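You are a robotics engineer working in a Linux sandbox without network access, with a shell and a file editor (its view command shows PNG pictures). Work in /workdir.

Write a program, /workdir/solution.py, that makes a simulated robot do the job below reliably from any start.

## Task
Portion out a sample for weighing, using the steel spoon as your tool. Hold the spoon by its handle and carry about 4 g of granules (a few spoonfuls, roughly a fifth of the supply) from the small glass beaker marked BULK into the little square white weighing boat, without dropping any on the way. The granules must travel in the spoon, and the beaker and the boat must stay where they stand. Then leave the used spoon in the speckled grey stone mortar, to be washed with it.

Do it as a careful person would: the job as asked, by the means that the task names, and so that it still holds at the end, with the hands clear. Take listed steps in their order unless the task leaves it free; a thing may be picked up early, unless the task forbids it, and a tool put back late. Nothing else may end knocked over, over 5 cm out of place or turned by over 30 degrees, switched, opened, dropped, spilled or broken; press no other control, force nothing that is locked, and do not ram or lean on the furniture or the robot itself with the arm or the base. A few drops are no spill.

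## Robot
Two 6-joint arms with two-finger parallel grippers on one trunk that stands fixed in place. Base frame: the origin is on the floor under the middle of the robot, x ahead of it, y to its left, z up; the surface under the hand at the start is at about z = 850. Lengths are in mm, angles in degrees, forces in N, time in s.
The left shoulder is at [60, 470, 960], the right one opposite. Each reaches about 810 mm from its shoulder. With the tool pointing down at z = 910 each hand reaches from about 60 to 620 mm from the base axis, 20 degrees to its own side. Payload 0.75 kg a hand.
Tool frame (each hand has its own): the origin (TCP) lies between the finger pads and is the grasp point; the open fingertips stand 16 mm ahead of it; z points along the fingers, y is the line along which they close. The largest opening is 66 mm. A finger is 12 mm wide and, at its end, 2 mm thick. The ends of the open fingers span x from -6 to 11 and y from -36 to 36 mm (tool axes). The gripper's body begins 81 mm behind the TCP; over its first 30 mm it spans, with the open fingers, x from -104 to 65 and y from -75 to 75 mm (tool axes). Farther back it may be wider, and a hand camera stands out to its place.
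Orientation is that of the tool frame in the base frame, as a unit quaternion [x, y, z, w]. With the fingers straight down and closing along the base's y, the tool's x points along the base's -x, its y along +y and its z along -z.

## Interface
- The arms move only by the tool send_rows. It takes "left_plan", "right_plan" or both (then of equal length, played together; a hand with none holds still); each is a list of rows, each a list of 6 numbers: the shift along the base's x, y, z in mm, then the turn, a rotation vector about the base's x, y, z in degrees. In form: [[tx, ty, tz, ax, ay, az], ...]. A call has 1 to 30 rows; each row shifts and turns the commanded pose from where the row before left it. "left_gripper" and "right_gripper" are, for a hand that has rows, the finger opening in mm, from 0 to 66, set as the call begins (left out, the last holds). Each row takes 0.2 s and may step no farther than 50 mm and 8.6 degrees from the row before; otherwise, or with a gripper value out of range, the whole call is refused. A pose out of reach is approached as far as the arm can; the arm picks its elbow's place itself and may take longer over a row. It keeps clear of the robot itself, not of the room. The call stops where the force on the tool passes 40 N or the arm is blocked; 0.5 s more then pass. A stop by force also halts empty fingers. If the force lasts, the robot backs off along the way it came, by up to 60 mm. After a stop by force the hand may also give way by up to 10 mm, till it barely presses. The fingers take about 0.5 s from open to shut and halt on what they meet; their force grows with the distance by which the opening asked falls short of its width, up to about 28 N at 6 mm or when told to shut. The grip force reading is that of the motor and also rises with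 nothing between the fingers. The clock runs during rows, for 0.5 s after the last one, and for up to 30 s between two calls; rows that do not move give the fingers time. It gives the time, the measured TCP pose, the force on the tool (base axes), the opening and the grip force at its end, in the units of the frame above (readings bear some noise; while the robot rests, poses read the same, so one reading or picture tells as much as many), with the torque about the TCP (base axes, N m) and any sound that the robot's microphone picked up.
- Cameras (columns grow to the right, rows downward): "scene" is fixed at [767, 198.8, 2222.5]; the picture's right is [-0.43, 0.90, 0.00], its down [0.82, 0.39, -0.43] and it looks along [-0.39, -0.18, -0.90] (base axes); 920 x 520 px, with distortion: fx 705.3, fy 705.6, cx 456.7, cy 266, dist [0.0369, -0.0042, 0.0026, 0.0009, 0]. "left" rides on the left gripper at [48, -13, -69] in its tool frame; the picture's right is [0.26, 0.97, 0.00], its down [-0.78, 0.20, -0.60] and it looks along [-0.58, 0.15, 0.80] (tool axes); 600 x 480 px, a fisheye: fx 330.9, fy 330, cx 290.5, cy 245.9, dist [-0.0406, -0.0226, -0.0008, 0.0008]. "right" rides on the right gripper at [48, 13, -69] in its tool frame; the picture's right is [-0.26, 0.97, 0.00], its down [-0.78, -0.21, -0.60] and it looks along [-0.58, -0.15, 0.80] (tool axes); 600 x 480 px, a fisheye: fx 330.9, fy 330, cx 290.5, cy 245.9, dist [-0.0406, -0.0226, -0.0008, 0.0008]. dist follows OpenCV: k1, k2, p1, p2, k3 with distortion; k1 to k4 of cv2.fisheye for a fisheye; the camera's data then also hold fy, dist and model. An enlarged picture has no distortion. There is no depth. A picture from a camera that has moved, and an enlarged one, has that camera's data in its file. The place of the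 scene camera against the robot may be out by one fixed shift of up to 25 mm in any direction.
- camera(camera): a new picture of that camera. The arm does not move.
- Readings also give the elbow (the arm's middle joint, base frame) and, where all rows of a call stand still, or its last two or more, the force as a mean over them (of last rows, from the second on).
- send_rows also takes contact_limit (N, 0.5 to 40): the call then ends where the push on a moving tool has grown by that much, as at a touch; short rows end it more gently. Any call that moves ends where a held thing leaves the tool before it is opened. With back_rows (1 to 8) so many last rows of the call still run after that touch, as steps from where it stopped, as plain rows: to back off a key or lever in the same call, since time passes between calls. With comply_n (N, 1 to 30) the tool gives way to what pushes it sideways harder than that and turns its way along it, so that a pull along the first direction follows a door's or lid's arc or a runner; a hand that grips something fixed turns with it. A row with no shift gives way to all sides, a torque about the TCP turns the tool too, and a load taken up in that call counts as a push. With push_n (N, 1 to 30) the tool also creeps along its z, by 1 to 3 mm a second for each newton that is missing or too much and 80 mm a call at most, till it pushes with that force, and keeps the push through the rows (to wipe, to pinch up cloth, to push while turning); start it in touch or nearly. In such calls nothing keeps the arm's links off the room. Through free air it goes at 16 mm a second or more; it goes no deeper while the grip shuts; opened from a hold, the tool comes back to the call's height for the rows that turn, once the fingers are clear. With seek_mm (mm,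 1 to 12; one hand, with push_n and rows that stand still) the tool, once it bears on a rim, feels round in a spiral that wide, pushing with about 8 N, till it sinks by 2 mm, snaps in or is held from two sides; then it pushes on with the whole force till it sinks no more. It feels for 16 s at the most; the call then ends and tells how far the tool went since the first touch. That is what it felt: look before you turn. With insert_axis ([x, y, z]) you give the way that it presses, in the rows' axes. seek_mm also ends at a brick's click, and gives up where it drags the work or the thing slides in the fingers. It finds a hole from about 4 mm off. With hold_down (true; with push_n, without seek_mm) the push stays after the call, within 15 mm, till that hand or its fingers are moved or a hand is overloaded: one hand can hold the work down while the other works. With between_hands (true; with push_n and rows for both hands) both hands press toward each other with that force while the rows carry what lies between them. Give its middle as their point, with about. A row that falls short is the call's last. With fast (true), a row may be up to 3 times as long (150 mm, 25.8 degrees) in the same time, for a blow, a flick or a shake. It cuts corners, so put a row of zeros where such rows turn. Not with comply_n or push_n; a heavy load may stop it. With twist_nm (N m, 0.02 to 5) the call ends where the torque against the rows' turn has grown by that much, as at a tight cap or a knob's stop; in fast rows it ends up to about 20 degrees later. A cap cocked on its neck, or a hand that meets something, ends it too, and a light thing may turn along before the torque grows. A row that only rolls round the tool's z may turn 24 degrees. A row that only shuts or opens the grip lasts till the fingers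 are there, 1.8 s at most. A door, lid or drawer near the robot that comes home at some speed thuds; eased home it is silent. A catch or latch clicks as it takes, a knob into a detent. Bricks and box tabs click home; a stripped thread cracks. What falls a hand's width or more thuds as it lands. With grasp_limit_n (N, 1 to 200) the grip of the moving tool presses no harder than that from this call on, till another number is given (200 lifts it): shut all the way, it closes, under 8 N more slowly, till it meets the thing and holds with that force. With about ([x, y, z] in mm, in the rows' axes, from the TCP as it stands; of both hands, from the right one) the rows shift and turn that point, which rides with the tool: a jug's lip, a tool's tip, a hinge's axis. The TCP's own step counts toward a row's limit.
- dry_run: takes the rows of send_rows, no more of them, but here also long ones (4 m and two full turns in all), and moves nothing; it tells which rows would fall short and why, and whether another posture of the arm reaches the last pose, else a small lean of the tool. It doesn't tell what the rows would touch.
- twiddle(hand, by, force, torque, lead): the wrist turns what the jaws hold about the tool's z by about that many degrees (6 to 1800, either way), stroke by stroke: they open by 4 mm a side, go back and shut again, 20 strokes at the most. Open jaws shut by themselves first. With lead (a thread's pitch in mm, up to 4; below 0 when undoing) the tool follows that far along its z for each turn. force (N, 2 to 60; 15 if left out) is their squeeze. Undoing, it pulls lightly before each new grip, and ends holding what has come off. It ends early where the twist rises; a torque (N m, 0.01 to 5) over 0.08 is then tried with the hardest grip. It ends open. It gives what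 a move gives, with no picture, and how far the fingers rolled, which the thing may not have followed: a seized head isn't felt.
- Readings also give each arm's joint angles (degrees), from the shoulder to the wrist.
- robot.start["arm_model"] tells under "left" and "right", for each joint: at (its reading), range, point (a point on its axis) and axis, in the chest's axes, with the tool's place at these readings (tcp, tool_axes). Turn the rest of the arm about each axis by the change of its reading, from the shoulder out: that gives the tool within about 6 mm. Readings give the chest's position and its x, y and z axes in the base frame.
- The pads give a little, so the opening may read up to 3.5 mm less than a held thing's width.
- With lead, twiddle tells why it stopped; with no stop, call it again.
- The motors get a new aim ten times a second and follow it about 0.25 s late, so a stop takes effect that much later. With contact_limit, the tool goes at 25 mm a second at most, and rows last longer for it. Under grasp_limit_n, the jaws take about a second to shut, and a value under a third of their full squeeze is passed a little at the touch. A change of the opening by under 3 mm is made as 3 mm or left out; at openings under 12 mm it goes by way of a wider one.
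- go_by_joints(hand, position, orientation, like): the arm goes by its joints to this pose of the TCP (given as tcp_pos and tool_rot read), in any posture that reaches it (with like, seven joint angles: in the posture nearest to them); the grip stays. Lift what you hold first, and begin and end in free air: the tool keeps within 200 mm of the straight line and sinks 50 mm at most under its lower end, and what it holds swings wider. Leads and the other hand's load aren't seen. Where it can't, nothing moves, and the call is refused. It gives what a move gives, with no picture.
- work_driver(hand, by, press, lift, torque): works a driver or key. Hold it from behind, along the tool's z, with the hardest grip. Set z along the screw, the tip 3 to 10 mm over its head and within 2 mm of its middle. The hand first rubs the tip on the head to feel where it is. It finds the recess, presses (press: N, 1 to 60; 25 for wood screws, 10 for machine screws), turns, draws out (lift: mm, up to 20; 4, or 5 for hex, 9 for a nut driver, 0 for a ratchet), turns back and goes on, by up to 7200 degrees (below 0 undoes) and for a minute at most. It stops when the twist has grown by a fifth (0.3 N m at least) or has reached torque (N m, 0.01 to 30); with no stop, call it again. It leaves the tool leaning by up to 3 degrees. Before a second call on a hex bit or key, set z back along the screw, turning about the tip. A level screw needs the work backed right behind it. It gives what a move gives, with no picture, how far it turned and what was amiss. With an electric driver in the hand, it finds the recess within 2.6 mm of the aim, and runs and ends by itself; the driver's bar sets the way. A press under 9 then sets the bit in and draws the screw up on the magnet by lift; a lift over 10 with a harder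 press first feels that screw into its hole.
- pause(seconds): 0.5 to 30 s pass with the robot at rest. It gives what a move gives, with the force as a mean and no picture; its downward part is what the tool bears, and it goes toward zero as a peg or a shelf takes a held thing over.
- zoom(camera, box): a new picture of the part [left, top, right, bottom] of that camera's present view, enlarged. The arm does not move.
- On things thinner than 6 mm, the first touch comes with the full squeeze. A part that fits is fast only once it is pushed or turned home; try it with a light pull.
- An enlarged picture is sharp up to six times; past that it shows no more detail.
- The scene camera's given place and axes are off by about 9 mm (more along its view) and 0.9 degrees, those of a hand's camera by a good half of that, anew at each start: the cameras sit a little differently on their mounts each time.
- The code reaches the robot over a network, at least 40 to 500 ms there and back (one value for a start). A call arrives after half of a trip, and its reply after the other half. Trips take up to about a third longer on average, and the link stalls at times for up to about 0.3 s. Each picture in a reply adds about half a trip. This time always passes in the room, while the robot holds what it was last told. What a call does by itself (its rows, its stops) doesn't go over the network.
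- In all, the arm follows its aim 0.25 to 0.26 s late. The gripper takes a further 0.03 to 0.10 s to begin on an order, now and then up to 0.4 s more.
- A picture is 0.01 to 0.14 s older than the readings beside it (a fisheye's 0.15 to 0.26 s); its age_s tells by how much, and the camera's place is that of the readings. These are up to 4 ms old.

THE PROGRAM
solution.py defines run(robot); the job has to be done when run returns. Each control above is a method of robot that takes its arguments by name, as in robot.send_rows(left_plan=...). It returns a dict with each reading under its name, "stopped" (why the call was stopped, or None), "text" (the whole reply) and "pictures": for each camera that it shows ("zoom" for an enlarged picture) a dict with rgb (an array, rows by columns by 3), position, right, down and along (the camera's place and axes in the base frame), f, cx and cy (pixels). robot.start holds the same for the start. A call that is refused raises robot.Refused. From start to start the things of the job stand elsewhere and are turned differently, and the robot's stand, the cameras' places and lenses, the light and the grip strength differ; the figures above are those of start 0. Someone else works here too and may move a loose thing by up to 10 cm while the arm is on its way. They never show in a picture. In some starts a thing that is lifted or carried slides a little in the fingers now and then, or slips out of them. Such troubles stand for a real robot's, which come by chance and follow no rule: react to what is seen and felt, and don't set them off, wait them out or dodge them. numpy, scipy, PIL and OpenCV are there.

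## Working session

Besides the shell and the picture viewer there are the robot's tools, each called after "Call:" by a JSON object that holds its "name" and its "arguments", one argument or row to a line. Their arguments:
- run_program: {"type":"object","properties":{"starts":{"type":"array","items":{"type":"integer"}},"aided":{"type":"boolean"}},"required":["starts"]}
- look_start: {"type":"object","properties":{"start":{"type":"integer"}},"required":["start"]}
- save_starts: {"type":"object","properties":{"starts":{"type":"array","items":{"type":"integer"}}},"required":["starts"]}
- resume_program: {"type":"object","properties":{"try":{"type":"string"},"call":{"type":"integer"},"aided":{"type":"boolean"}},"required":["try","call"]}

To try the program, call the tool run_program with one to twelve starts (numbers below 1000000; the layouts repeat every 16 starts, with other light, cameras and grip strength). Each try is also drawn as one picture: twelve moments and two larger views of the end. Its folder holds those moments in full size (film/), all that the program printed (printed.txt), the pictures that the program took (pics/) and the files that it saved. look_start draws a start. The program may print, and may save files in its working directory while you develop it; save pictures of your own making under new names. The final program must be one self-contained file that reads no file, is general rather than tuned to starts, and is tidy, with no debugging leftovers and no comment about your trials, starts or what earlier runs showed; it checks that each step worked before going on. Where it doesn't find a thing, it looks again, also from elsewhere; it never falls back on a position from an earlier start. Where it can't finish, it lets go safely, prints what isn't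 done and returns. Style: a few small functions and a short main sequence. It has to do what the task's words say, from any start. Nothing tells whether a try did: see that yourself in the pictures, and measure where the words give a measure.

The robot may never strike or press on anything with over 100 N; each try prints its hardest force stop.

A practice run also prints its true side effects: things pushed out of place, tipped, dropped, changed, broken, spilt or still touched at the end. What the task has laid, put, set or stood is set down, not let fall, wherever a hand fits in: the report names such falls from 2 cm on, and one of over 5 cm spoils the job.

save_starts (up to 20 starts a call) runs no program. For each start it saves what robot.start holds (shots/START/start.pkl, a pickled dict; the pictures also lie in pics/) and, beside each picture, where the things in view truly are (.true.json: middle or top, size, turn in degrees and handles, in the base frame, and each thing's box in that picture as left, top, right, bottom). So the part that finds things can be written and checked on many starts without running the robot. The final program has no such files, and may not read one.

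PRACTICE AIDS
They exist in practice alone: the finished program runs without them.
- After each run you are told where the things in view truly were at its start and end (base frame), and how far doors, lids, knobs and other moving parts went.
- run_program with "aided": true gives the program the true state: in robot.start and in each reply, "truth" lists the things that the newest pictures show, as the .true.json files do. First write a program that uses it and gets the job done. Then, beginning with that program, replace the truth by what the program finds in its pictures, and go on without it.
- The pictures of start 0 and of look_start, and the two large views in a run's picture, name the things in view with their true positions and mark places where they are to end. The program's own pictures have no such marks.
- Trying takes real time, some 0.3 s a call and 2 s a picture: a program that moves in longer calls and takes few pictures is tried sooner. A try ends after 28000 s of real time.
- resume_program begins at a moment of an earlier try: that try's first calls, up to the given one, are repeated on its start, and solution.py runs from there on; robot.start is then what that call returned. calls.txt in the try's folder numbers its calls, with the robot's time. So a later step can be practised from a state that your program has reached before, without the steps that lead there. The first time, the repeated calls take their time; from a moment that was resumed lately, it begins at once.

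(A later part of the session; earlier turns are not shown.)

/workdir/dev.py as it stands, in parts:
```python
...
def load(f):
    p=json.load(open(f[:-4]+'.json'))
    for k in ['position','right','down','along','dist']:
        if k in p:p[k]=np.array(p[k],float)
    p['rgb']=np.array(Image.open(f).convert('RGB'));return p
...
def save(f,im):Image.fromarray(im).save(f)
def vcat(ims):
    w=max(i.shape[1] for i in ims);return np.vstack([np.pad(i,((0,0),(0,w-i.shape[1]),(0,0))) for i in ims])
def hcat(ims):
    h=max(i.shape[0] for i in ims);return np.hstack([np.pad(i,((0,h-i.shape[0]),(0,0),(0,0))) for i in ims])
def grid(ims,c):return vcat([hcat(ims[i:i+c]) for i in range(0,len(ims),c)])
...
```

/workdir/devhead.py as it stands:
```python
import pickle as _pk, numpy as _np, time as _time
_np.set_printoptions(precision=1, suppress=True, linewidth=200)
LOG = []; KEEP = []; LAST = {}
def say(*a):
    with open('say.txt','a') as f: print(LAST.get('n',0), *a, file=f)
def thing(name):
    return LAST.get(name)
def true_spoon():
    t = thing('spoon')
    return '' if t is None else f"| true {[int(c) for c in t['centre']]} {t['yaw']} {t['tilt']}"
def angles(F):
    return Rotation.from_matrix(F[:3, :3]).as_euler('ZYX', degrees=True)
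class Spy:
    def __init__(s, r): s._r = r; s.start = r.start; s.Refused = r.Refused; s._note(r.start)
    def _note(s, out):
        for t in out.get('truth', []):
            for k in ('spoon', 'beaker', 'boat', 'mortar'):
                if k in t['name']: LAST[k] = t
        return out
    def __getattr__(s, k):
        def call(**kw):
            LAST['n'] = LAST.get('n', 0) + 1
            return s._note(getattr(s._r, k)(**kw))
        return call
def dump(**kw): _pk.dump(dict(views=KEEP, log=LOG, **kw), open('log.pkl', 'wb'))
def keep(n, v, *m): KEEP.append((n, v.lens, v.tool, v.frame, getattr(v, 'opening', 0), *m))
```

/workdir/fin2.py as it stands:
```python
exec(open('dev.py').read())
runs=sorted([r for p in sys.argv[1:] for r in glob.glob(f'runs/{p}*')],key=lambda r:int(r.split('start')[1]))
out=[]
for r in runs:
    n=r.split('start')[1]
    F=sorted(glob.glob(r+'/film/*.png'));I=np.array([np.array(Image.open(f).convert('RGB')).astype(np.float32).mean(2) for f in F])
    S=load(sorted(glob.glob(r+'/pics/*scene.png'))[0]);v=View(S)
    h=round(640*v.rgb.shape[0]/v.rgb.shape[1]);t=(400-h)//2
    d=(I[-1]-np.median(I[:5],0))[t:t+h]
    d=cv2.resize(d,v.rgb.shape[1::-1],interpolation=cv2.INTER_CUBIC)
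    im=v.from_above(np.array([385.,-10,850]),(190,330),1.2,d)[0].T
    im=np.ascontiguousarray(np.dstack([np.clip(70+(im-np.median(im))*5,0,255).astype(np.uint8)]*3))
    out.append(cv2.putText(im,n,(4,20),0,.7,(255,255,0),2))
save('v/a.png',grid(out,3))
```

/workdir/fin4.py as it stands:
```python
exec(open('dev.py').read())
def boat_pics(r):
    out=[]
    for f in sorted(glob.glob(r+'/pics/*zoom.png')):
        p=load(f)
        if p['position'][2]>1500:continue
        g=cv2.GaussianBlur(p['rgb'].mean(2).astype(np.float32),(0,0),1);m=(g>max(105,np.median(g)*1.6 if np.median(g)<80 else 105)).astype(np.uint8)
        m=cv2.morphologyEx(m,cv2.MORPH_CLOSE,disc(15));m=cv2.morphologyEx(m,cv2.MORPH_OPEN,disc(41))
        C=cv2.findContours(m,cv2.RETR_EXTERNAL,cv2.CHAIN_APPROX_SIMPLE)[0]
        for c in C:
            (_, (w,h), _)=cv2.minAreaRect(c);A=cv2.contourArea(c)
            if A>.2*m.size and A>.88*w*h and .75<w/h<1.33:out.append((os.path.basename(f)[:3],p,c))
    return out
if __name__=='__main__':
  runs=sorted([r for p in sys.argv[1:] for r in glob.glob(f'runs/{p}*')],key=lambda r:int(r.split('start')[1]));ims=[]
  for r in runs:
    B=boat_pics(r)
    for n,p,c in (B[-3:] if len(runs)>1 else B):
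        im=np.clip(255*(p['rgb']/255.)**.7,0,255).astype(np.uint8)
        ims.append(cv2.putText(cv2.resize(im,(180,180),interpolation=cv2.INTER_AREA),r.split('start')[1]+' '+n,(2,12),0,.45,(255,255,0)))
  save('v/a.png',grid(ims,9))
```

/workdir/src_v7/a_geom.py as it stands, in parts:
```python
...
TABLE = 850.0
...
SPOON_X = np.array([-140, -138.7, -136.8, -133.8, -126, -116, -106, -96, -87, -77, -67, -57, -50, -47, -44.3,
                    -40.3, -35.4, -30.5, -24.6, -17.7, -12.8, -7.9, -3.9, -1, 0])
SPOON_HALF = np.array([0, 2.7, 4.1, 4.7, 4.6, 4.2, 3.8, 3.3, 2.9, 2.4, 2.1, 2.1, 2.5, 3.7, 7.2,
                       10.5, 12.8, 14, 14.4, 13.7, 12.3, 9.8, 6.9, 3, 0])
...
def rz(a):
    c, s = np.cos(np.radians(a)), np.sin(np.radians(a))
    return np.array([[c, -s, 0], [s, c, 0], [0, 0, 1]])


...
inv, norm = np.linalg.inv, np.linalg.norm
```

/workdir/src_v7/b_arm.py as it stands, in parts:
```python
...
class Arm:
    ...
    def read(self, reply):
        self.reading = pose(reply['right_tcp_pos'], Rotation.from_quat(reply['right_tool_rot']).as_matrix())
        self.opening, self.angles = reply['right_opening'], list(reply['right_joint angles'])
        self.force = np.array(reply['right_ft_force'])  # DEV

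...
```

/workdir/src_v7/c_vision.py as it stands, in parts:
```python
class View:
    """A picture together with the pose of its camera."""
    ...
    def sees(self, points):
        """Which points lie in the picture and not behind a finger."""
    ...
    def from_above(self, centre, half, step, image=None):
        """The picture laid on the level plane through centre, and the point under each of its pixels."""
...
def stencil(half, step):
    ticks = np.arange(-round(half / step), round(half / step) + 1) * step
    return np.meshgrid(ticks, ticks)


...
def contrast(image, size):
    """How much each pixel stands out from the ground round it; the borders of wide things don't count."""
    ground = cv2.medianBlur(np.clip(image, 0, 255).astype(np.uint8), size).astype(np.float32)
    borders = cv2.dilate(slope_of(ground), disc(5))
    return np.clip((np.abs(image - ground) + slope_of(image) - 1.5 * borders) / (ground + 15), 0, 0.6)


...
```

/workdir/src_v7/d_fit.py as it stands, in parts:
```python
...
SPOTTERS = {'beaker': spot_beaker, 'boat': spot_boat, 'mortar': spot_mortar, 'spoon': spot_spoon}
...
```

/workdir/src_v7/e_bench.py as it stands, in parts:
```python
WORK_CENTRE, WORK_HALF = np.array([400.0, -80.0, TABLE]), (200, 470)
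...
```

View /workdir/v/a.png

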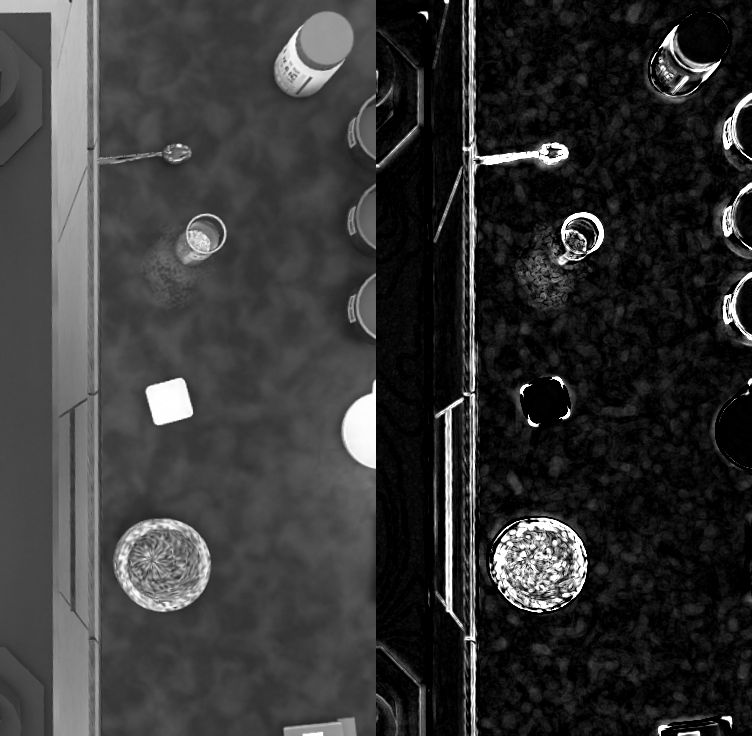

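View /workdir/v/b.png

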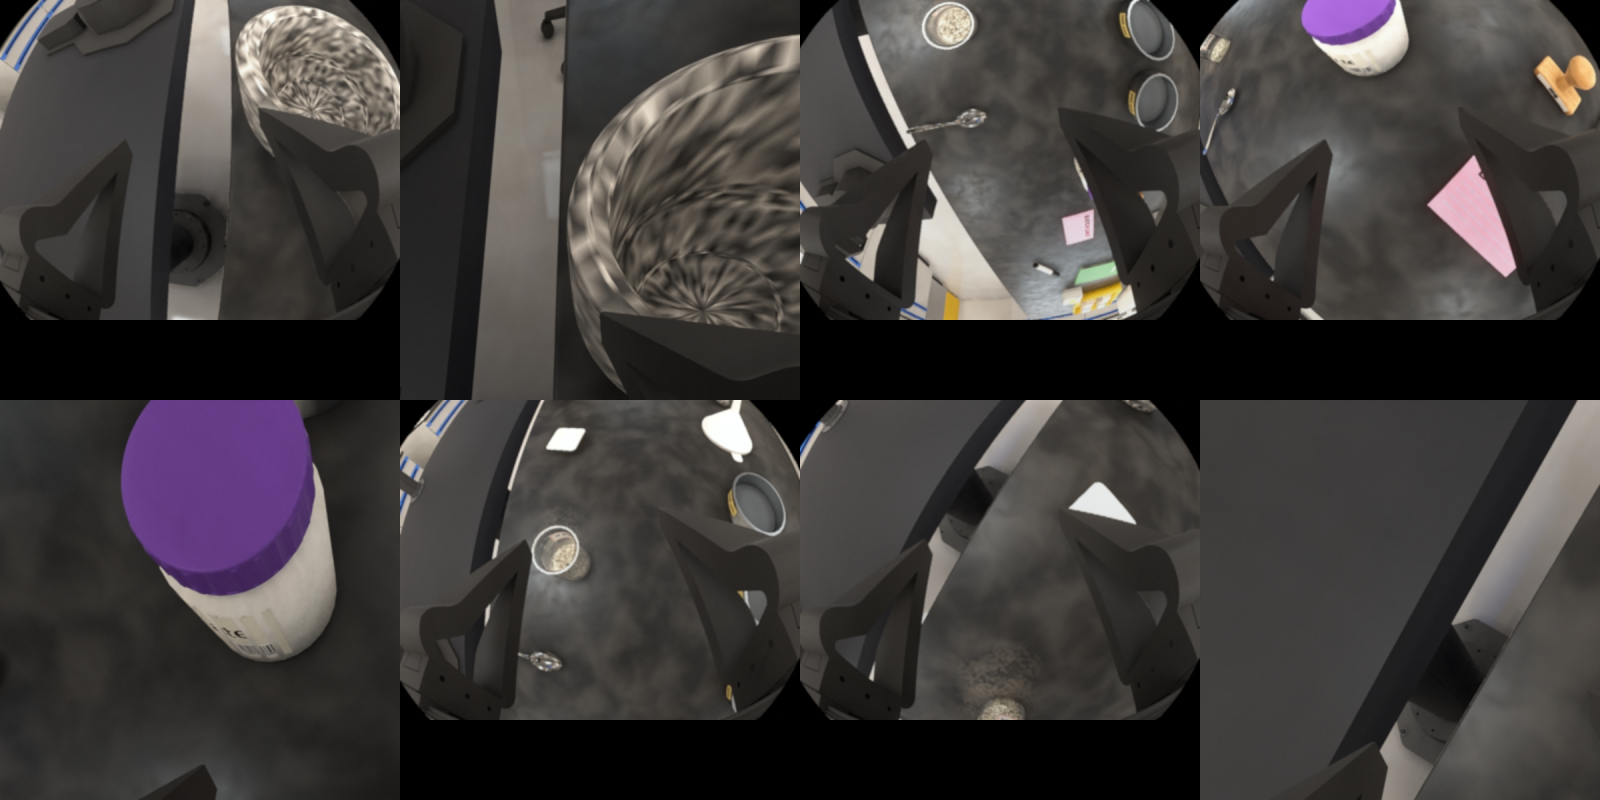

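```bash
cd /workdir && nproc && cat > t44.py <<'E'
exec(open('dev.py').read())
from multiprocessing import Pool
cv2.setNumThreads(1)
def truth(n):
    T=json.load(open(f'shots/{n%16}/pics/000_scene.true.json'))['things']
    sp=[t for t in T if 'spoon' in t['name']][0];return np.array(sp['centre'][:2]),sp['yaw']
def parts():
    x,y=stencil(80,1.5);out={}
    for yaw in range(0,360,4):
        (c,s),_=rz(yaw)[:2,:2].T
        along,across=x*c+y*s-70,np.abs(y*c-x*s)
        off=np.hypot(np.maximum(np.abs(along+70)-70,0),np.maximum(across-np.interp(along,SPOON_X,SPOON_HALF),0))
        L=[]
        for part in (along<-92,(along>=-92)&(along<-46),along>=-46):
            body,ground=part&(off<.7),part&(off>3)&(off<10)
            L.append((body/body.sum()-1.5*ground/ground.sum()).astype(np.float32))
        out[yaw]=L
    return out
P=parts()
def one(r):
    n=int(r.split('start')[1]);fs=sorted(glob.glob(r+'/pics/*scene.png'))
    if len(fs)<2 or not fs[1].endswith(('003_scene.png','002_scene.png','004_scene.png')):return None
    v=View(load(fs[1]));image,points=v.from_above(np.r_[WORK_CENTRE[:2],TABLE+7],np.add(WORK_HALF,82),1.5)
    c=contrast(image,25)*v.sees(points.reshape(-1,3)).reshape(image.shape);c=c.astype(np.float32)
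    R=np.array([[cv2.matchTemplate(c,t,cv2.TM_CCORR) for t in P[y]] for y in P])/.15
    h=len(P[0][0])//2;pts=points[h:-h,h:-h];m,yaw=truth(n)
    near=norm(pts[...,:2]-m,axis=2)<65
    out=[]
    for S in (R.mean(1),R.min(1),(R.mean(1)+R.min(1))/2):
        B=S.max(0);t=np.where(near,B,-9);f=np.where(norm(pts[...,:2]-pts.reshape(-1,3)[t.argmax()][:2],axis=2)>70,B,-9)
        ty=list(P)[S.reshape(len(P),-1)[:,t.argmax()].argmax()]
        out.append((t.max(),f.max(),*pts.reshape(-1,3)[f.argmax()][:2],(ty-yaw+180)%360-180))
    return n,np.array(out)
seen={}
for r in sorted(glob.glob('runs/*_start*')):
    fs=sorted(glob.glob(r+'/pics/*scene.png'))
    if len(fs)>1 and fs[1].endswith('003_scene.png'):seen[int(r.split('start')[1])]=r
print(len(seen))
pickle.dump(seen,open('overheads.pkl','wb'))
with Pool(2) as p:R=[x for x in p.map(one,list(seen.values())) if x]
R.sort(key=lambda x:x[1][0,0]/x[1][0,1])
for n,o in R[:14]:print(n%16,n,*o)
A=np.array([o for n,o in R])
for k in range(3):print(k,'ratio',np.percentile(A[:,k,0]/A[:,k,1],[0,2,5,20,50]),'true',np.percentile(A[:,k,0],[0,5,50]),'false',np.percentile(A[:,k,1],[50,95,100]),'yawbad',(np.abs(A[:,k,4])>15).sum())
E
time timeout 570 python t44.py
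```

```text
2
95
13 269 [  2.16   2.49 226.   217.     0.  ] [  1.87   1.37 224.5  217.     0.  ] [  2.    1.9 226.  217.    0. ]
12 140 [  2.74   2.26 206.5  202.     1.  ] [  1.83   1.26 203.5  200.5    1.  ] [  2.23   1.72 205.   200.5    1.  ]
5 101 [  2.52   1.94 197.5  274.     1.  ] [  2.08   0.86 199.   274.     1.  ] [  2.24   1.38 197.5  274.     1.  ]
3 275 [   2.3     1.72  565.   -519.5     3.  ] [   1.58    1.31  566.5  -539.     -1.  ] [   1.84    1.38  566.5  -539.      3.  ]
0 272 [  2.51   1.81 217.   278.5    4.  ] [  1.74   1.08 220.   290.5    0.  ] [  1.98   1.33 217.   277.     0.  ]
0 128 [  2.27   1.49 227.5  235.     4.  ] [  1.42   0.93 244.    53.5    0.  ] [  1.69   1.01 229.   238.     4.  ]
2 210 [  2.82   1.82 197.5   23.5   -1.  ] [  2.26   1.41 197.5  -27.5   -1.  ] [  2.52   1.53 197.5  -27.5   -1.  ]
0 240 [  2.17   1.4  259.    52.     4.  ] [  1.7    1.28 259.    55.     0.  ] [  1.88   1.33 259.    53.5    0.  ]
12 108 [   2.34    1.49  197.5  -551.      1.  ] [   1.68    1.18  197.5  -551.      1.  ] [   2.01    1.33  197.5  -551.      1.  ]
7 215 [  2.61   1.65 202.    -8.    -2.  ] [   2.1    1.3  203.5 -138.5   -2. ] [  2.32   1.32 202.   -18.5   -2.  ]
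3 211 [  2.03   1.28 212.5  278.5    3.  ] [  1.05   1.11 212.5  281.5   -1.  ] [  1.43   1.19 212.5  281.5    3.  ]
14 142 [  2.51   1.57 215.5  -89.     1.  ] [  1.82   1.33 217.   -95.     1.  ] [  2.15   1.37 217.   -95.     1.  ]
7 247 [  2.65   1.65 199.   -60.5   -2.  ] [   2.15    1.26  197.5  -119.     -2.  ] [   2.38    1.31  197.5  -119.     -2.  ]
12 268 [   2.4     1.48  203.5  -533.      1.  ] [   1.61    1.05  205.   -548.      1.  ] [   2.01    1.11  205.   -545.      1.  ]
0 ratio [0.87 1.29 1.48 1.79 2.05] true [1.86 2.15 2.41] false [1.17 1.75 2.49] yawbad 0
1 ratio [0.95 1.3  1.36 1.85 2.94] true [0.99 1.31 1.88] false [0.6  1.3  1.41] yawbad 0
2 ratio [1.06 1.28 1.47 1.95 2.88] true [1.43 1.68 2.12] false [0.7  1.38 1.9 ] yawbad 0
real	1m3.531s
user	1m36.138s
sys	0m22.939s
```

```bash
cd /workdir && cat > t45.py <<'E'
exec(open('dev.py').read())
from multiprocessing import Pool
cv2.setNumThreads(1)
seen=pickle.load(open('overheads.pkl','rb'))
STORE=[]
def best_match(image, points, templates, method=cv2.TM_CCOEFF_NORMED):
    R=np.array([cv2.matchTemplate(image,t.astype(np.float32),method) for t in templates.values()]).max(0)
    h=len(list(templates.values())[0])//2;pts=points[h:-h,h:-h].reshape(-1,3);R=R.ravel()
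    p=pts[R.argmax()];f=np.where(norm(pts-p,axis=1)>60,R,-9)
    STORE.append((R.max(),f.max(),*p[:2],*pts[f.argmax()][:2]))
    return R.max(),p,list(templates)[0]
def one(a):
    n,r=a;v=View(load(r+'/pics/003_scene.png'));out=[]
    T=json.load(open(f'shots/{n%16}/pics/000_scene.true.json'))['things']
    for k in ('beaker','boat','mortar'):
        s,_,_=SPOTTERS[k](v,WORK_CENTRE,WORK_HALF);a=STORE[-1];t=[t for t in T if k in t['name']][0]['centre']
        out.append((s,s*a[1]/a[0],norm(np.array(a[2:4])-t[:2]),*a[4:]))
    return n,np.array(out)
with Pool(2) as p:R=p.map(one,list(seen.items()))
A=np.array([o for n,o in R])
for k in range(3):
    print(k,'ratio',np.percentile(A[:,k,0]/A[:,k,1],[0,2,5,20,50]),'true',np.percentile(A[:,k,0],[0,5,50]),'false',np.percentile(A[:,k,1],[50,95,100]),'err',np.percentile(A[:,k,2],[50,95,100]))
    for i in np.argsort(A[:,k,0]/A[:,k,1])[:4]:print('  ',R[i][0]%16,R[i][0],A[i,k])
E
time timeout 570 python t45.py
```

```text
0 ratio [1.5  2.69 2.9  3.24 3.57] true [1.7  3.96 5.06] false [1.4  1.57 1.61] err [23.19 37.11 44.08]
   13 253 [  1.7    1.13  27.35 324.   250.  ]
   2 210 [  3.28   1.28  26.   261.6  234.8 ]
   9 9 [  3.88   1.43   9.37 324.   216.4 ]
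   4 148 [   3.53    1.26   32.56  306.4  -245.2 ]
1 ratio [1.22 1.22 1.24 1.27 1.34] true [1.35 1.36 1.39] false [1.04 1.12 1.14] err [23.69 37.75 48.16]
   9 9 [  1.36   1.12  13.45 430.   -72.5 ]
   1 1 [  1.37   1.13  32.33 370.   -83.  ]
   15 127 [   1.4     1.14   17.39  346.   -120.5 ]
   9 265 [  1.39   1.13  28.5  410.5  -86.  ]
2 ratio [1.82 2.03 2.14 2.74 3.25] true [1.96 2.29 2.71] false [0.83 1.22 1.51] err [21.93 36.67 51.08]
   2 114 [   1.96    1.08   19.21  200.   -132.  ]
   14 110 [  2.84   1.51  43.93 550.   -86.  ]
   7 39 [  2.49   1.22  24.6  212.   100.  ]
   2 130 [  2.49   1.21  51.08 600.   -12.  ]
real	0m13.592s
user	0m24.244s
sys	0m1.760s
```

```bash
cd /workdir && cat fin.py | head -40; (python fin.py 093 && python fin4.py 093 && cp v/a.png v/c.png && python fin2.py 093) 2>&1 | tail -30
```

```text
exec(open('dev.py').read())
runs=sorted(glob.glob(f'runs/{sys.argv[1]}_start*'),key=lambda r:int(r.split('start')[1]))
ends=[];close=[]
for r in runs:
    n=r.split('start')[1]
    F=sorted(glob.glob(r+'/film/*.png'));a,b=(np.array(Image.open(f).convert('RGB')) for f in (F[0],F[-1]))
    S=load(sorted(glob.glob(r+'/pics/*scene.png'))[0]);v=View(S)
    k=b.shape[1]/v.rgb.shape[1]
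    v.rgb=cv2.resize(b,v.rgb.shape[1::-1]) if k!=1 else b
    im=v.from_above(np.array([385.,-10,850]),(190,330),.9,v.rgb)[0].transpose(1,0,2)[::1,::1].copy()
    im=np.clip(255*(im/255.)**.75,0,255).astype(np.uint8)
    ends.append(cv2.putText(im,n,(4,20),0,.7,(255,255,0),2))
    Z=sorted(glob.glob(r+'/pics/*zoom.png'));P=[load(z) for z in Z[-14:]]
    boats=[p for p in P[:-1] if (p['rgb'].mean(2)>150).mean()>.25 and p['rgb'][p['rgb'].shape[0]//2-30:p['rgb'].shape[0]//2+30].mean()>110]
    close.append(cv2.putText(np.hstack([cv2.resize(p['rgb'],(280,280),interpolation=cv2.INTER_AREA) for p in (P[int(sys.argv[2]) if len(sys.argv)>2 else -5],P[-1])]),n,(4,20),0,.7,(255,255,0),2))
print(b.shape)
save('v/a.png',grid(ends[:6],2));save('v/c.png',grid(ends[6:],2));save('v/b.png',grid(close,3))
(400, 640, 3)
```

View /workdir/v/b.png

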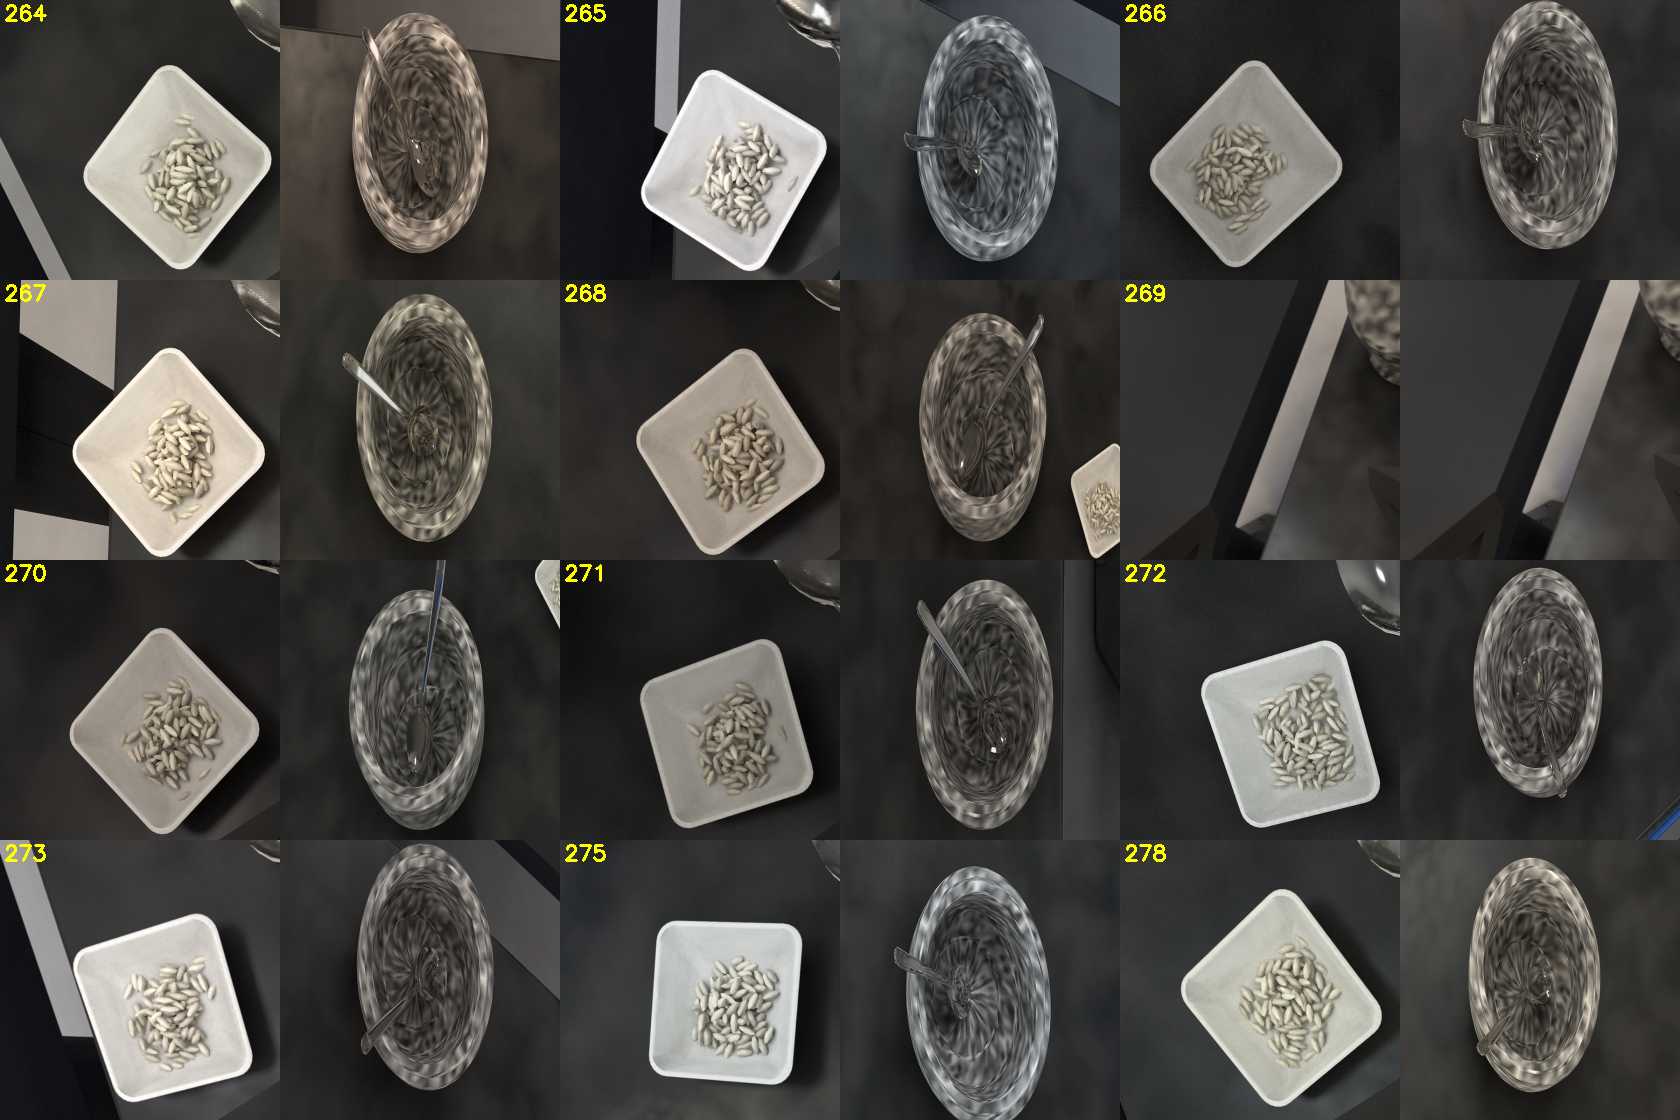

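View /workdir/v/c.png

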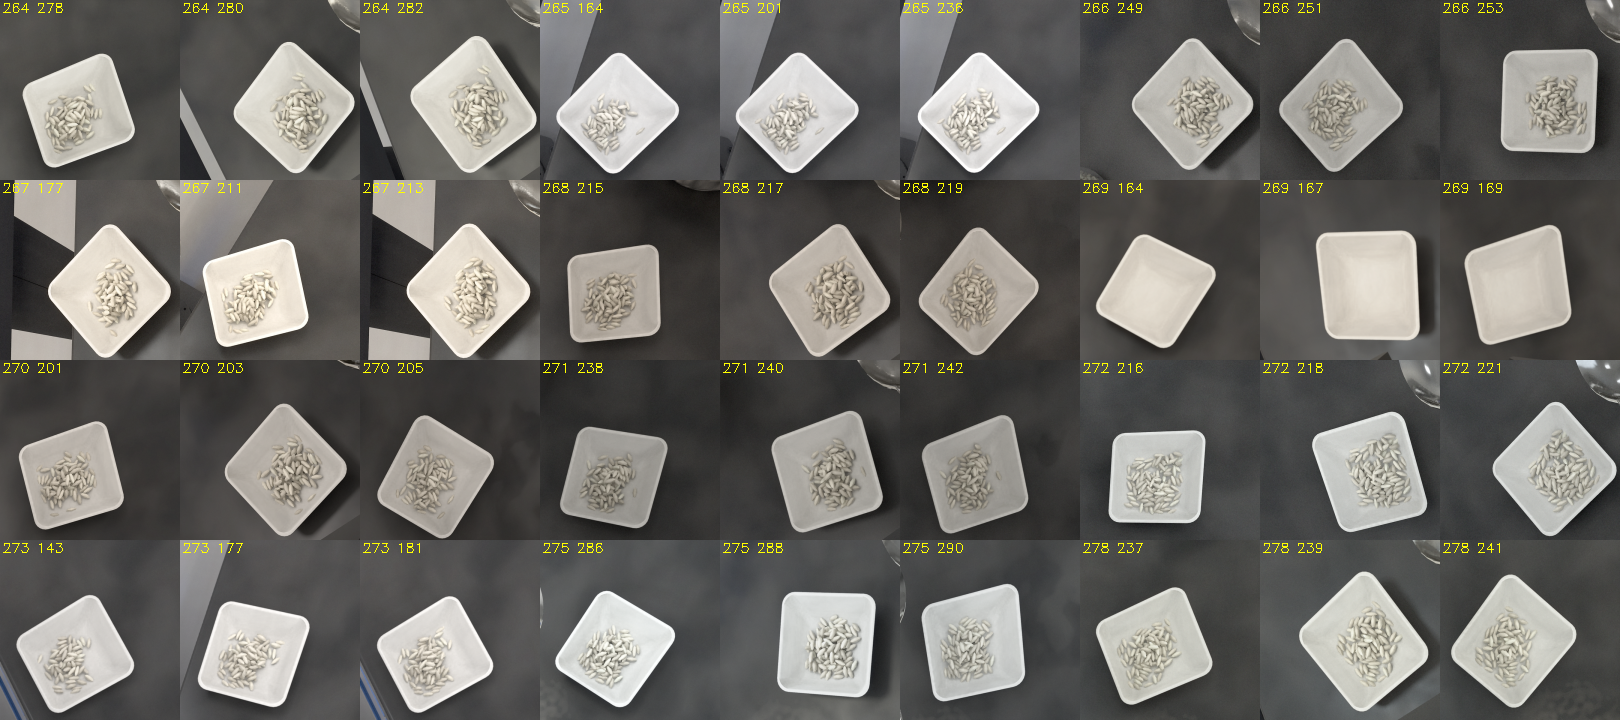

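View /workdir/v/a.png

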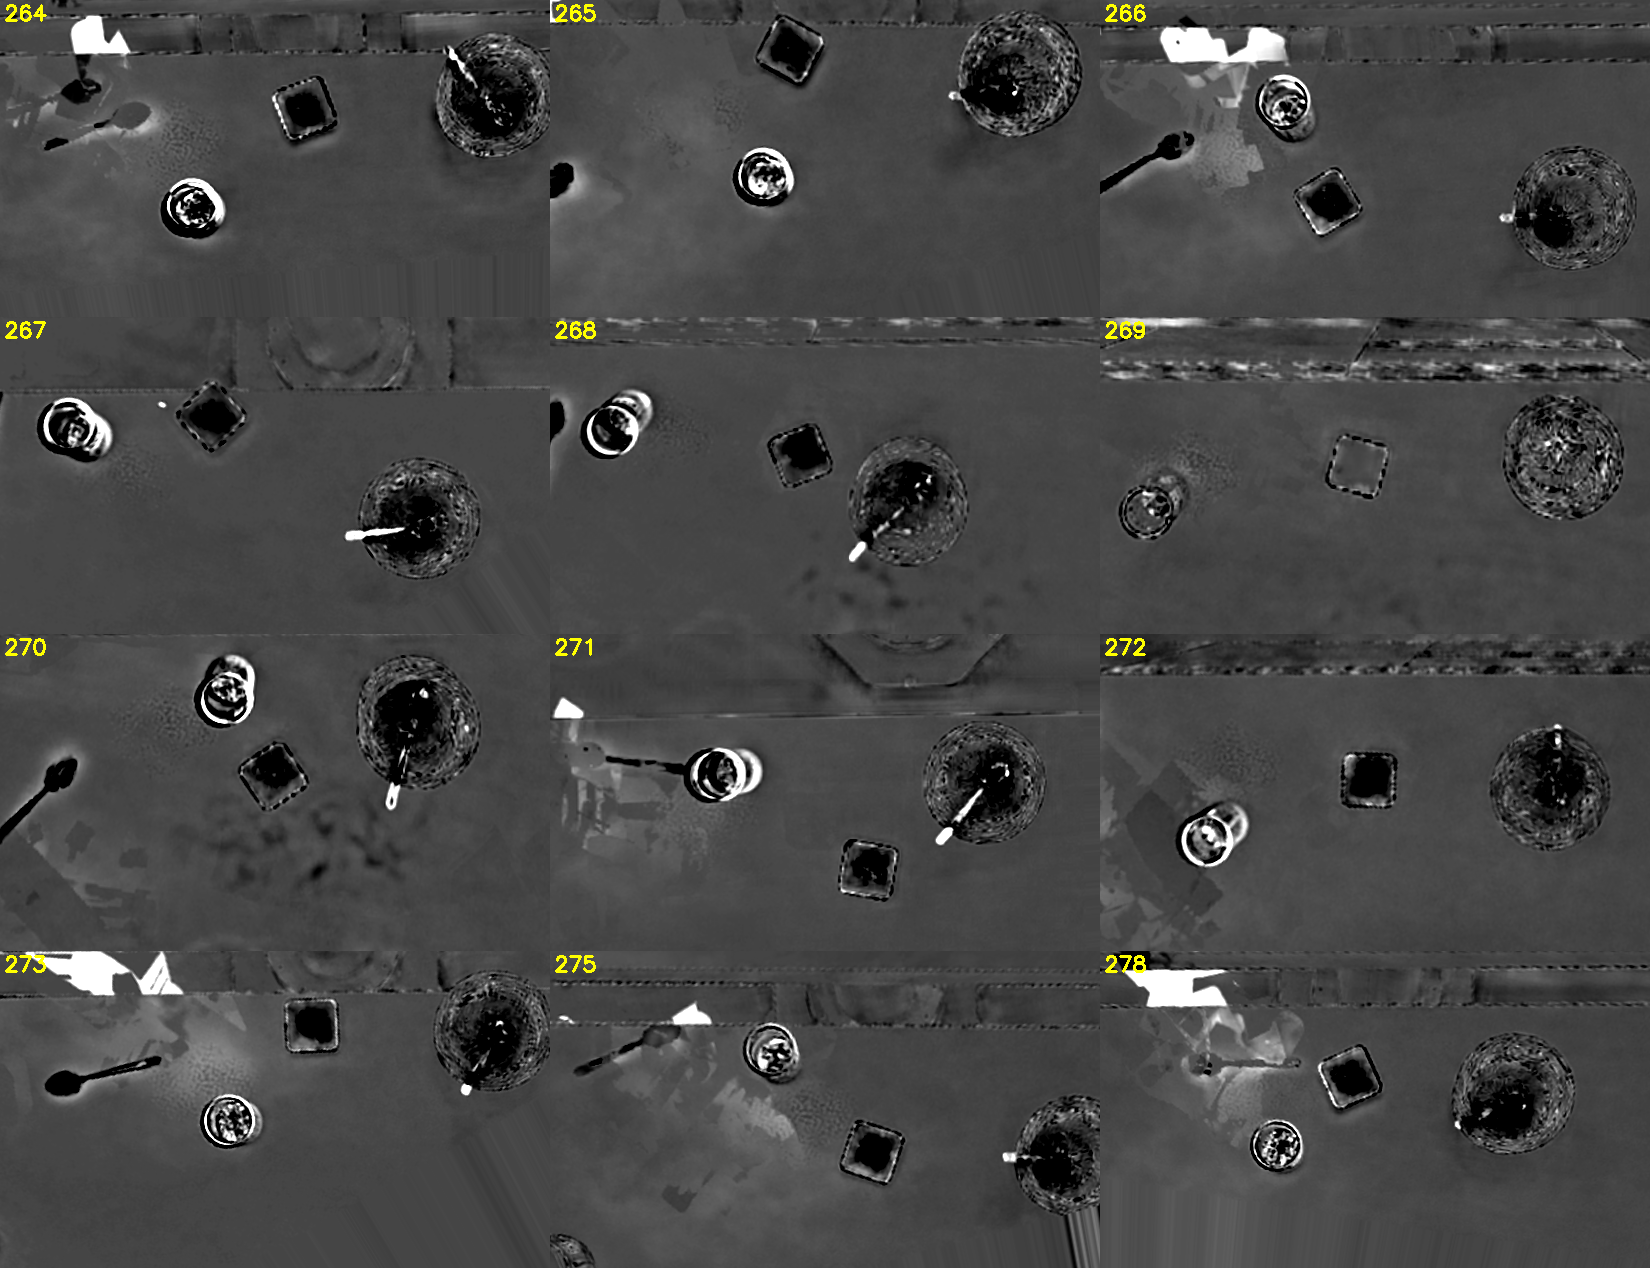

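```bash
cd /workdir && cat when.py; cat fin2.py; grep -n -i "stop" runs/093_start275/calls.txt | head; ls runs/093_start267 runs/093_start267/film; ls runs/093_start267/pics | grep png | tr '\n' ' '
```

```text
exec(open('dev.py').read())
r=sys.argv[1];p=np.array([*map(float,sys.argv[2:4]),851.]);ims=[]
for f in sorted(glob.glob(f'runs/{r}/pics/*.png')):
    v=View(load(f))
    if v.sees(p[None])[0] and (p-v.frame[:3,3])@v.frame[:3,2]>0:
        im=cv2.resize(v.from_above(p,25,.4,v.rgb)[0],(120,120));cv2.putText(im,os.path.basename(f)[:-4],(1,115),0,.4,(255,255,0));ims.append(im)
save('v/a.png',grid(ims,12))
exec(open('dev.py').read())
runs=sorted([r for p in sys.argv[1:] for r in glob.glob(f'runs/{p}*')],key=lambda r:int(r.split('start')[1]))
out=[]
for r in runs:
    n=r.split('start')[1]
    F=sorted(glob.glob(r+'/film/*.png'));I=np.array([np.array(Image.open(f).convert('RGB')).astype(np.float32).mean(2) for f in F])
    S=load(sorted(glob.glob(r+'/pics/*scene.png'))[0]);v=View(S)
    h=round(640*v.rgb.shape[0]/v.rgb.shape[1]);t=(400-h)//2
    d=(I[-1]-np.median(I[:5],0))[t:t+h]
    d=cv2.resize(d,v.rgb.shape[1::-1],interpolation=cv2.INTER_CUBIC)
    im=v.from_above(np.array([385.,-10,850]),(190,330),1.2,d)[0].T
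    im=np.ascontiguousarray(np.dstack([np.clip(70+(im-np.median(im))*5,0,255).astype(np.uint8)]*3))
    out.append(cv2.putText(im,n,(4,20),0,.7,(255,255,0),2))
save('v/a.png',grid(out,3))
runs/093_start267:
calls.txt
film
film.png
pics
printed.txt
solution.py

runs/093_start267/film:
00_0s.png
01_24s.png
02_44s.png
03_65s.png
04_92s.png
05_116s.png
06_153s.png
07_184s.png
08_233s.png
09_299s.png
10_356s.png
11_434s.png
000_left.png 000_right.png 000_scene.png 003_scene.png 007_right.png 010_right.png 012_right.png 015_right.png 017_right.png 020_right.png 023_right.png 026_right.png 028_right.png 029_zoom.png 032_zoom.png 035_zoom.png 037_zoom.png 040_scene.png 042_right.png 043_zoom.png 046_right.png 047_zoom.png 064_zoom.png 068_zoom.png 069_zoom.png 074_zoom.png 086_zoom.png 088_zoom.png 089_zoom.png 100_zoom.png 102_zoom.png 104_zoom.png 105_zoom.png 108_zoom.png 109_zoom.png 114_zoom.png 126_zoom.png 128_zoom.png 129_zoom.png 139_zoom.png 141_zoom.png 144_zoom.png 145_zoom.png 147_zoom.png 148_zoom.png 151_zoom.png 162_zoom.png 164_zoom.png 165_zoom.png 174_zoom.png 177_zoom.png 179_zoom.png 180_zoom.png 182_zoom.png 183_zoom.png 189_zoom.png 199_zoom.png 201_zoom.png 202_zoom.png 211_zoom.png 213_zoom.png 215_zoom.png 216_zoom.png 219_zoom.png 233_zoom.png 
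```

```bash
cd /workdir && python - <<'E'
exec(open('dev.py').read())
r='runs/093_start267/'
F=sorted(glob.glob(r+'film/*.png'))
S=load(r+'pics/000_scene.png');v=View(S)
h=round(640*v.rgb.shape[0]/v.rgb.shape[1]);t=(400-h)//2
ims=[]
for f in F[5:]:
    im=np.array(Image.open(f).convert('RGB'))[t:t+h];im=cv2.resize(im,v.rgb.shape[1::-1],interpolation=cv2.INTER_CUBIC)
    o=v.from_above(np.array([320.,-150,850]),(60,90),.8,im)[0].transpose(1,0,2).copy()
    ims.append(cv2.putText(o,os.path.basename(f),(2,12),0,.4,(255,255,0)))
Z=[cv2.putText(cv2.resize(load(r+f'pics/{n:03d}_zoom.png')['rgb'],(200,200),interpolation=cv2.INTER_AREA),str(n),(2,14),0,.5,(255,255,0)) for n in (86,88,89,100,102,104,105,108,109,114,126,128,129,139,141,144,145,147,148,151,162,164,165,174,177,179,180,182,183,189,199,201,202,211,213,215,216,219)]
save('v/a.png',vcat([hcat(ims),grid(Z,8)]))
E
grep -n zoom runs/093_start267/calls.txt | awk '{printf "%s ", $2}'
```

```text
49.1 53.5 56.3 59.4 69.7 75.8 92.6 104.3 104.7 112.1 134.1 140.9 141.7 166.5 169.3 172.8 173.3 178.6 178.9 186.3 209.3 215.6 216.3 240.8 243.6 247.1 247.6 252.8 253.2 259.3 281.4 287.7 288.4 312.6 315.4 318.9 319.5 324.8 325.1 333.8 356.1 362.3 363.0 387.2 390.0 393.4 394.0 399.4 433.6 
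```

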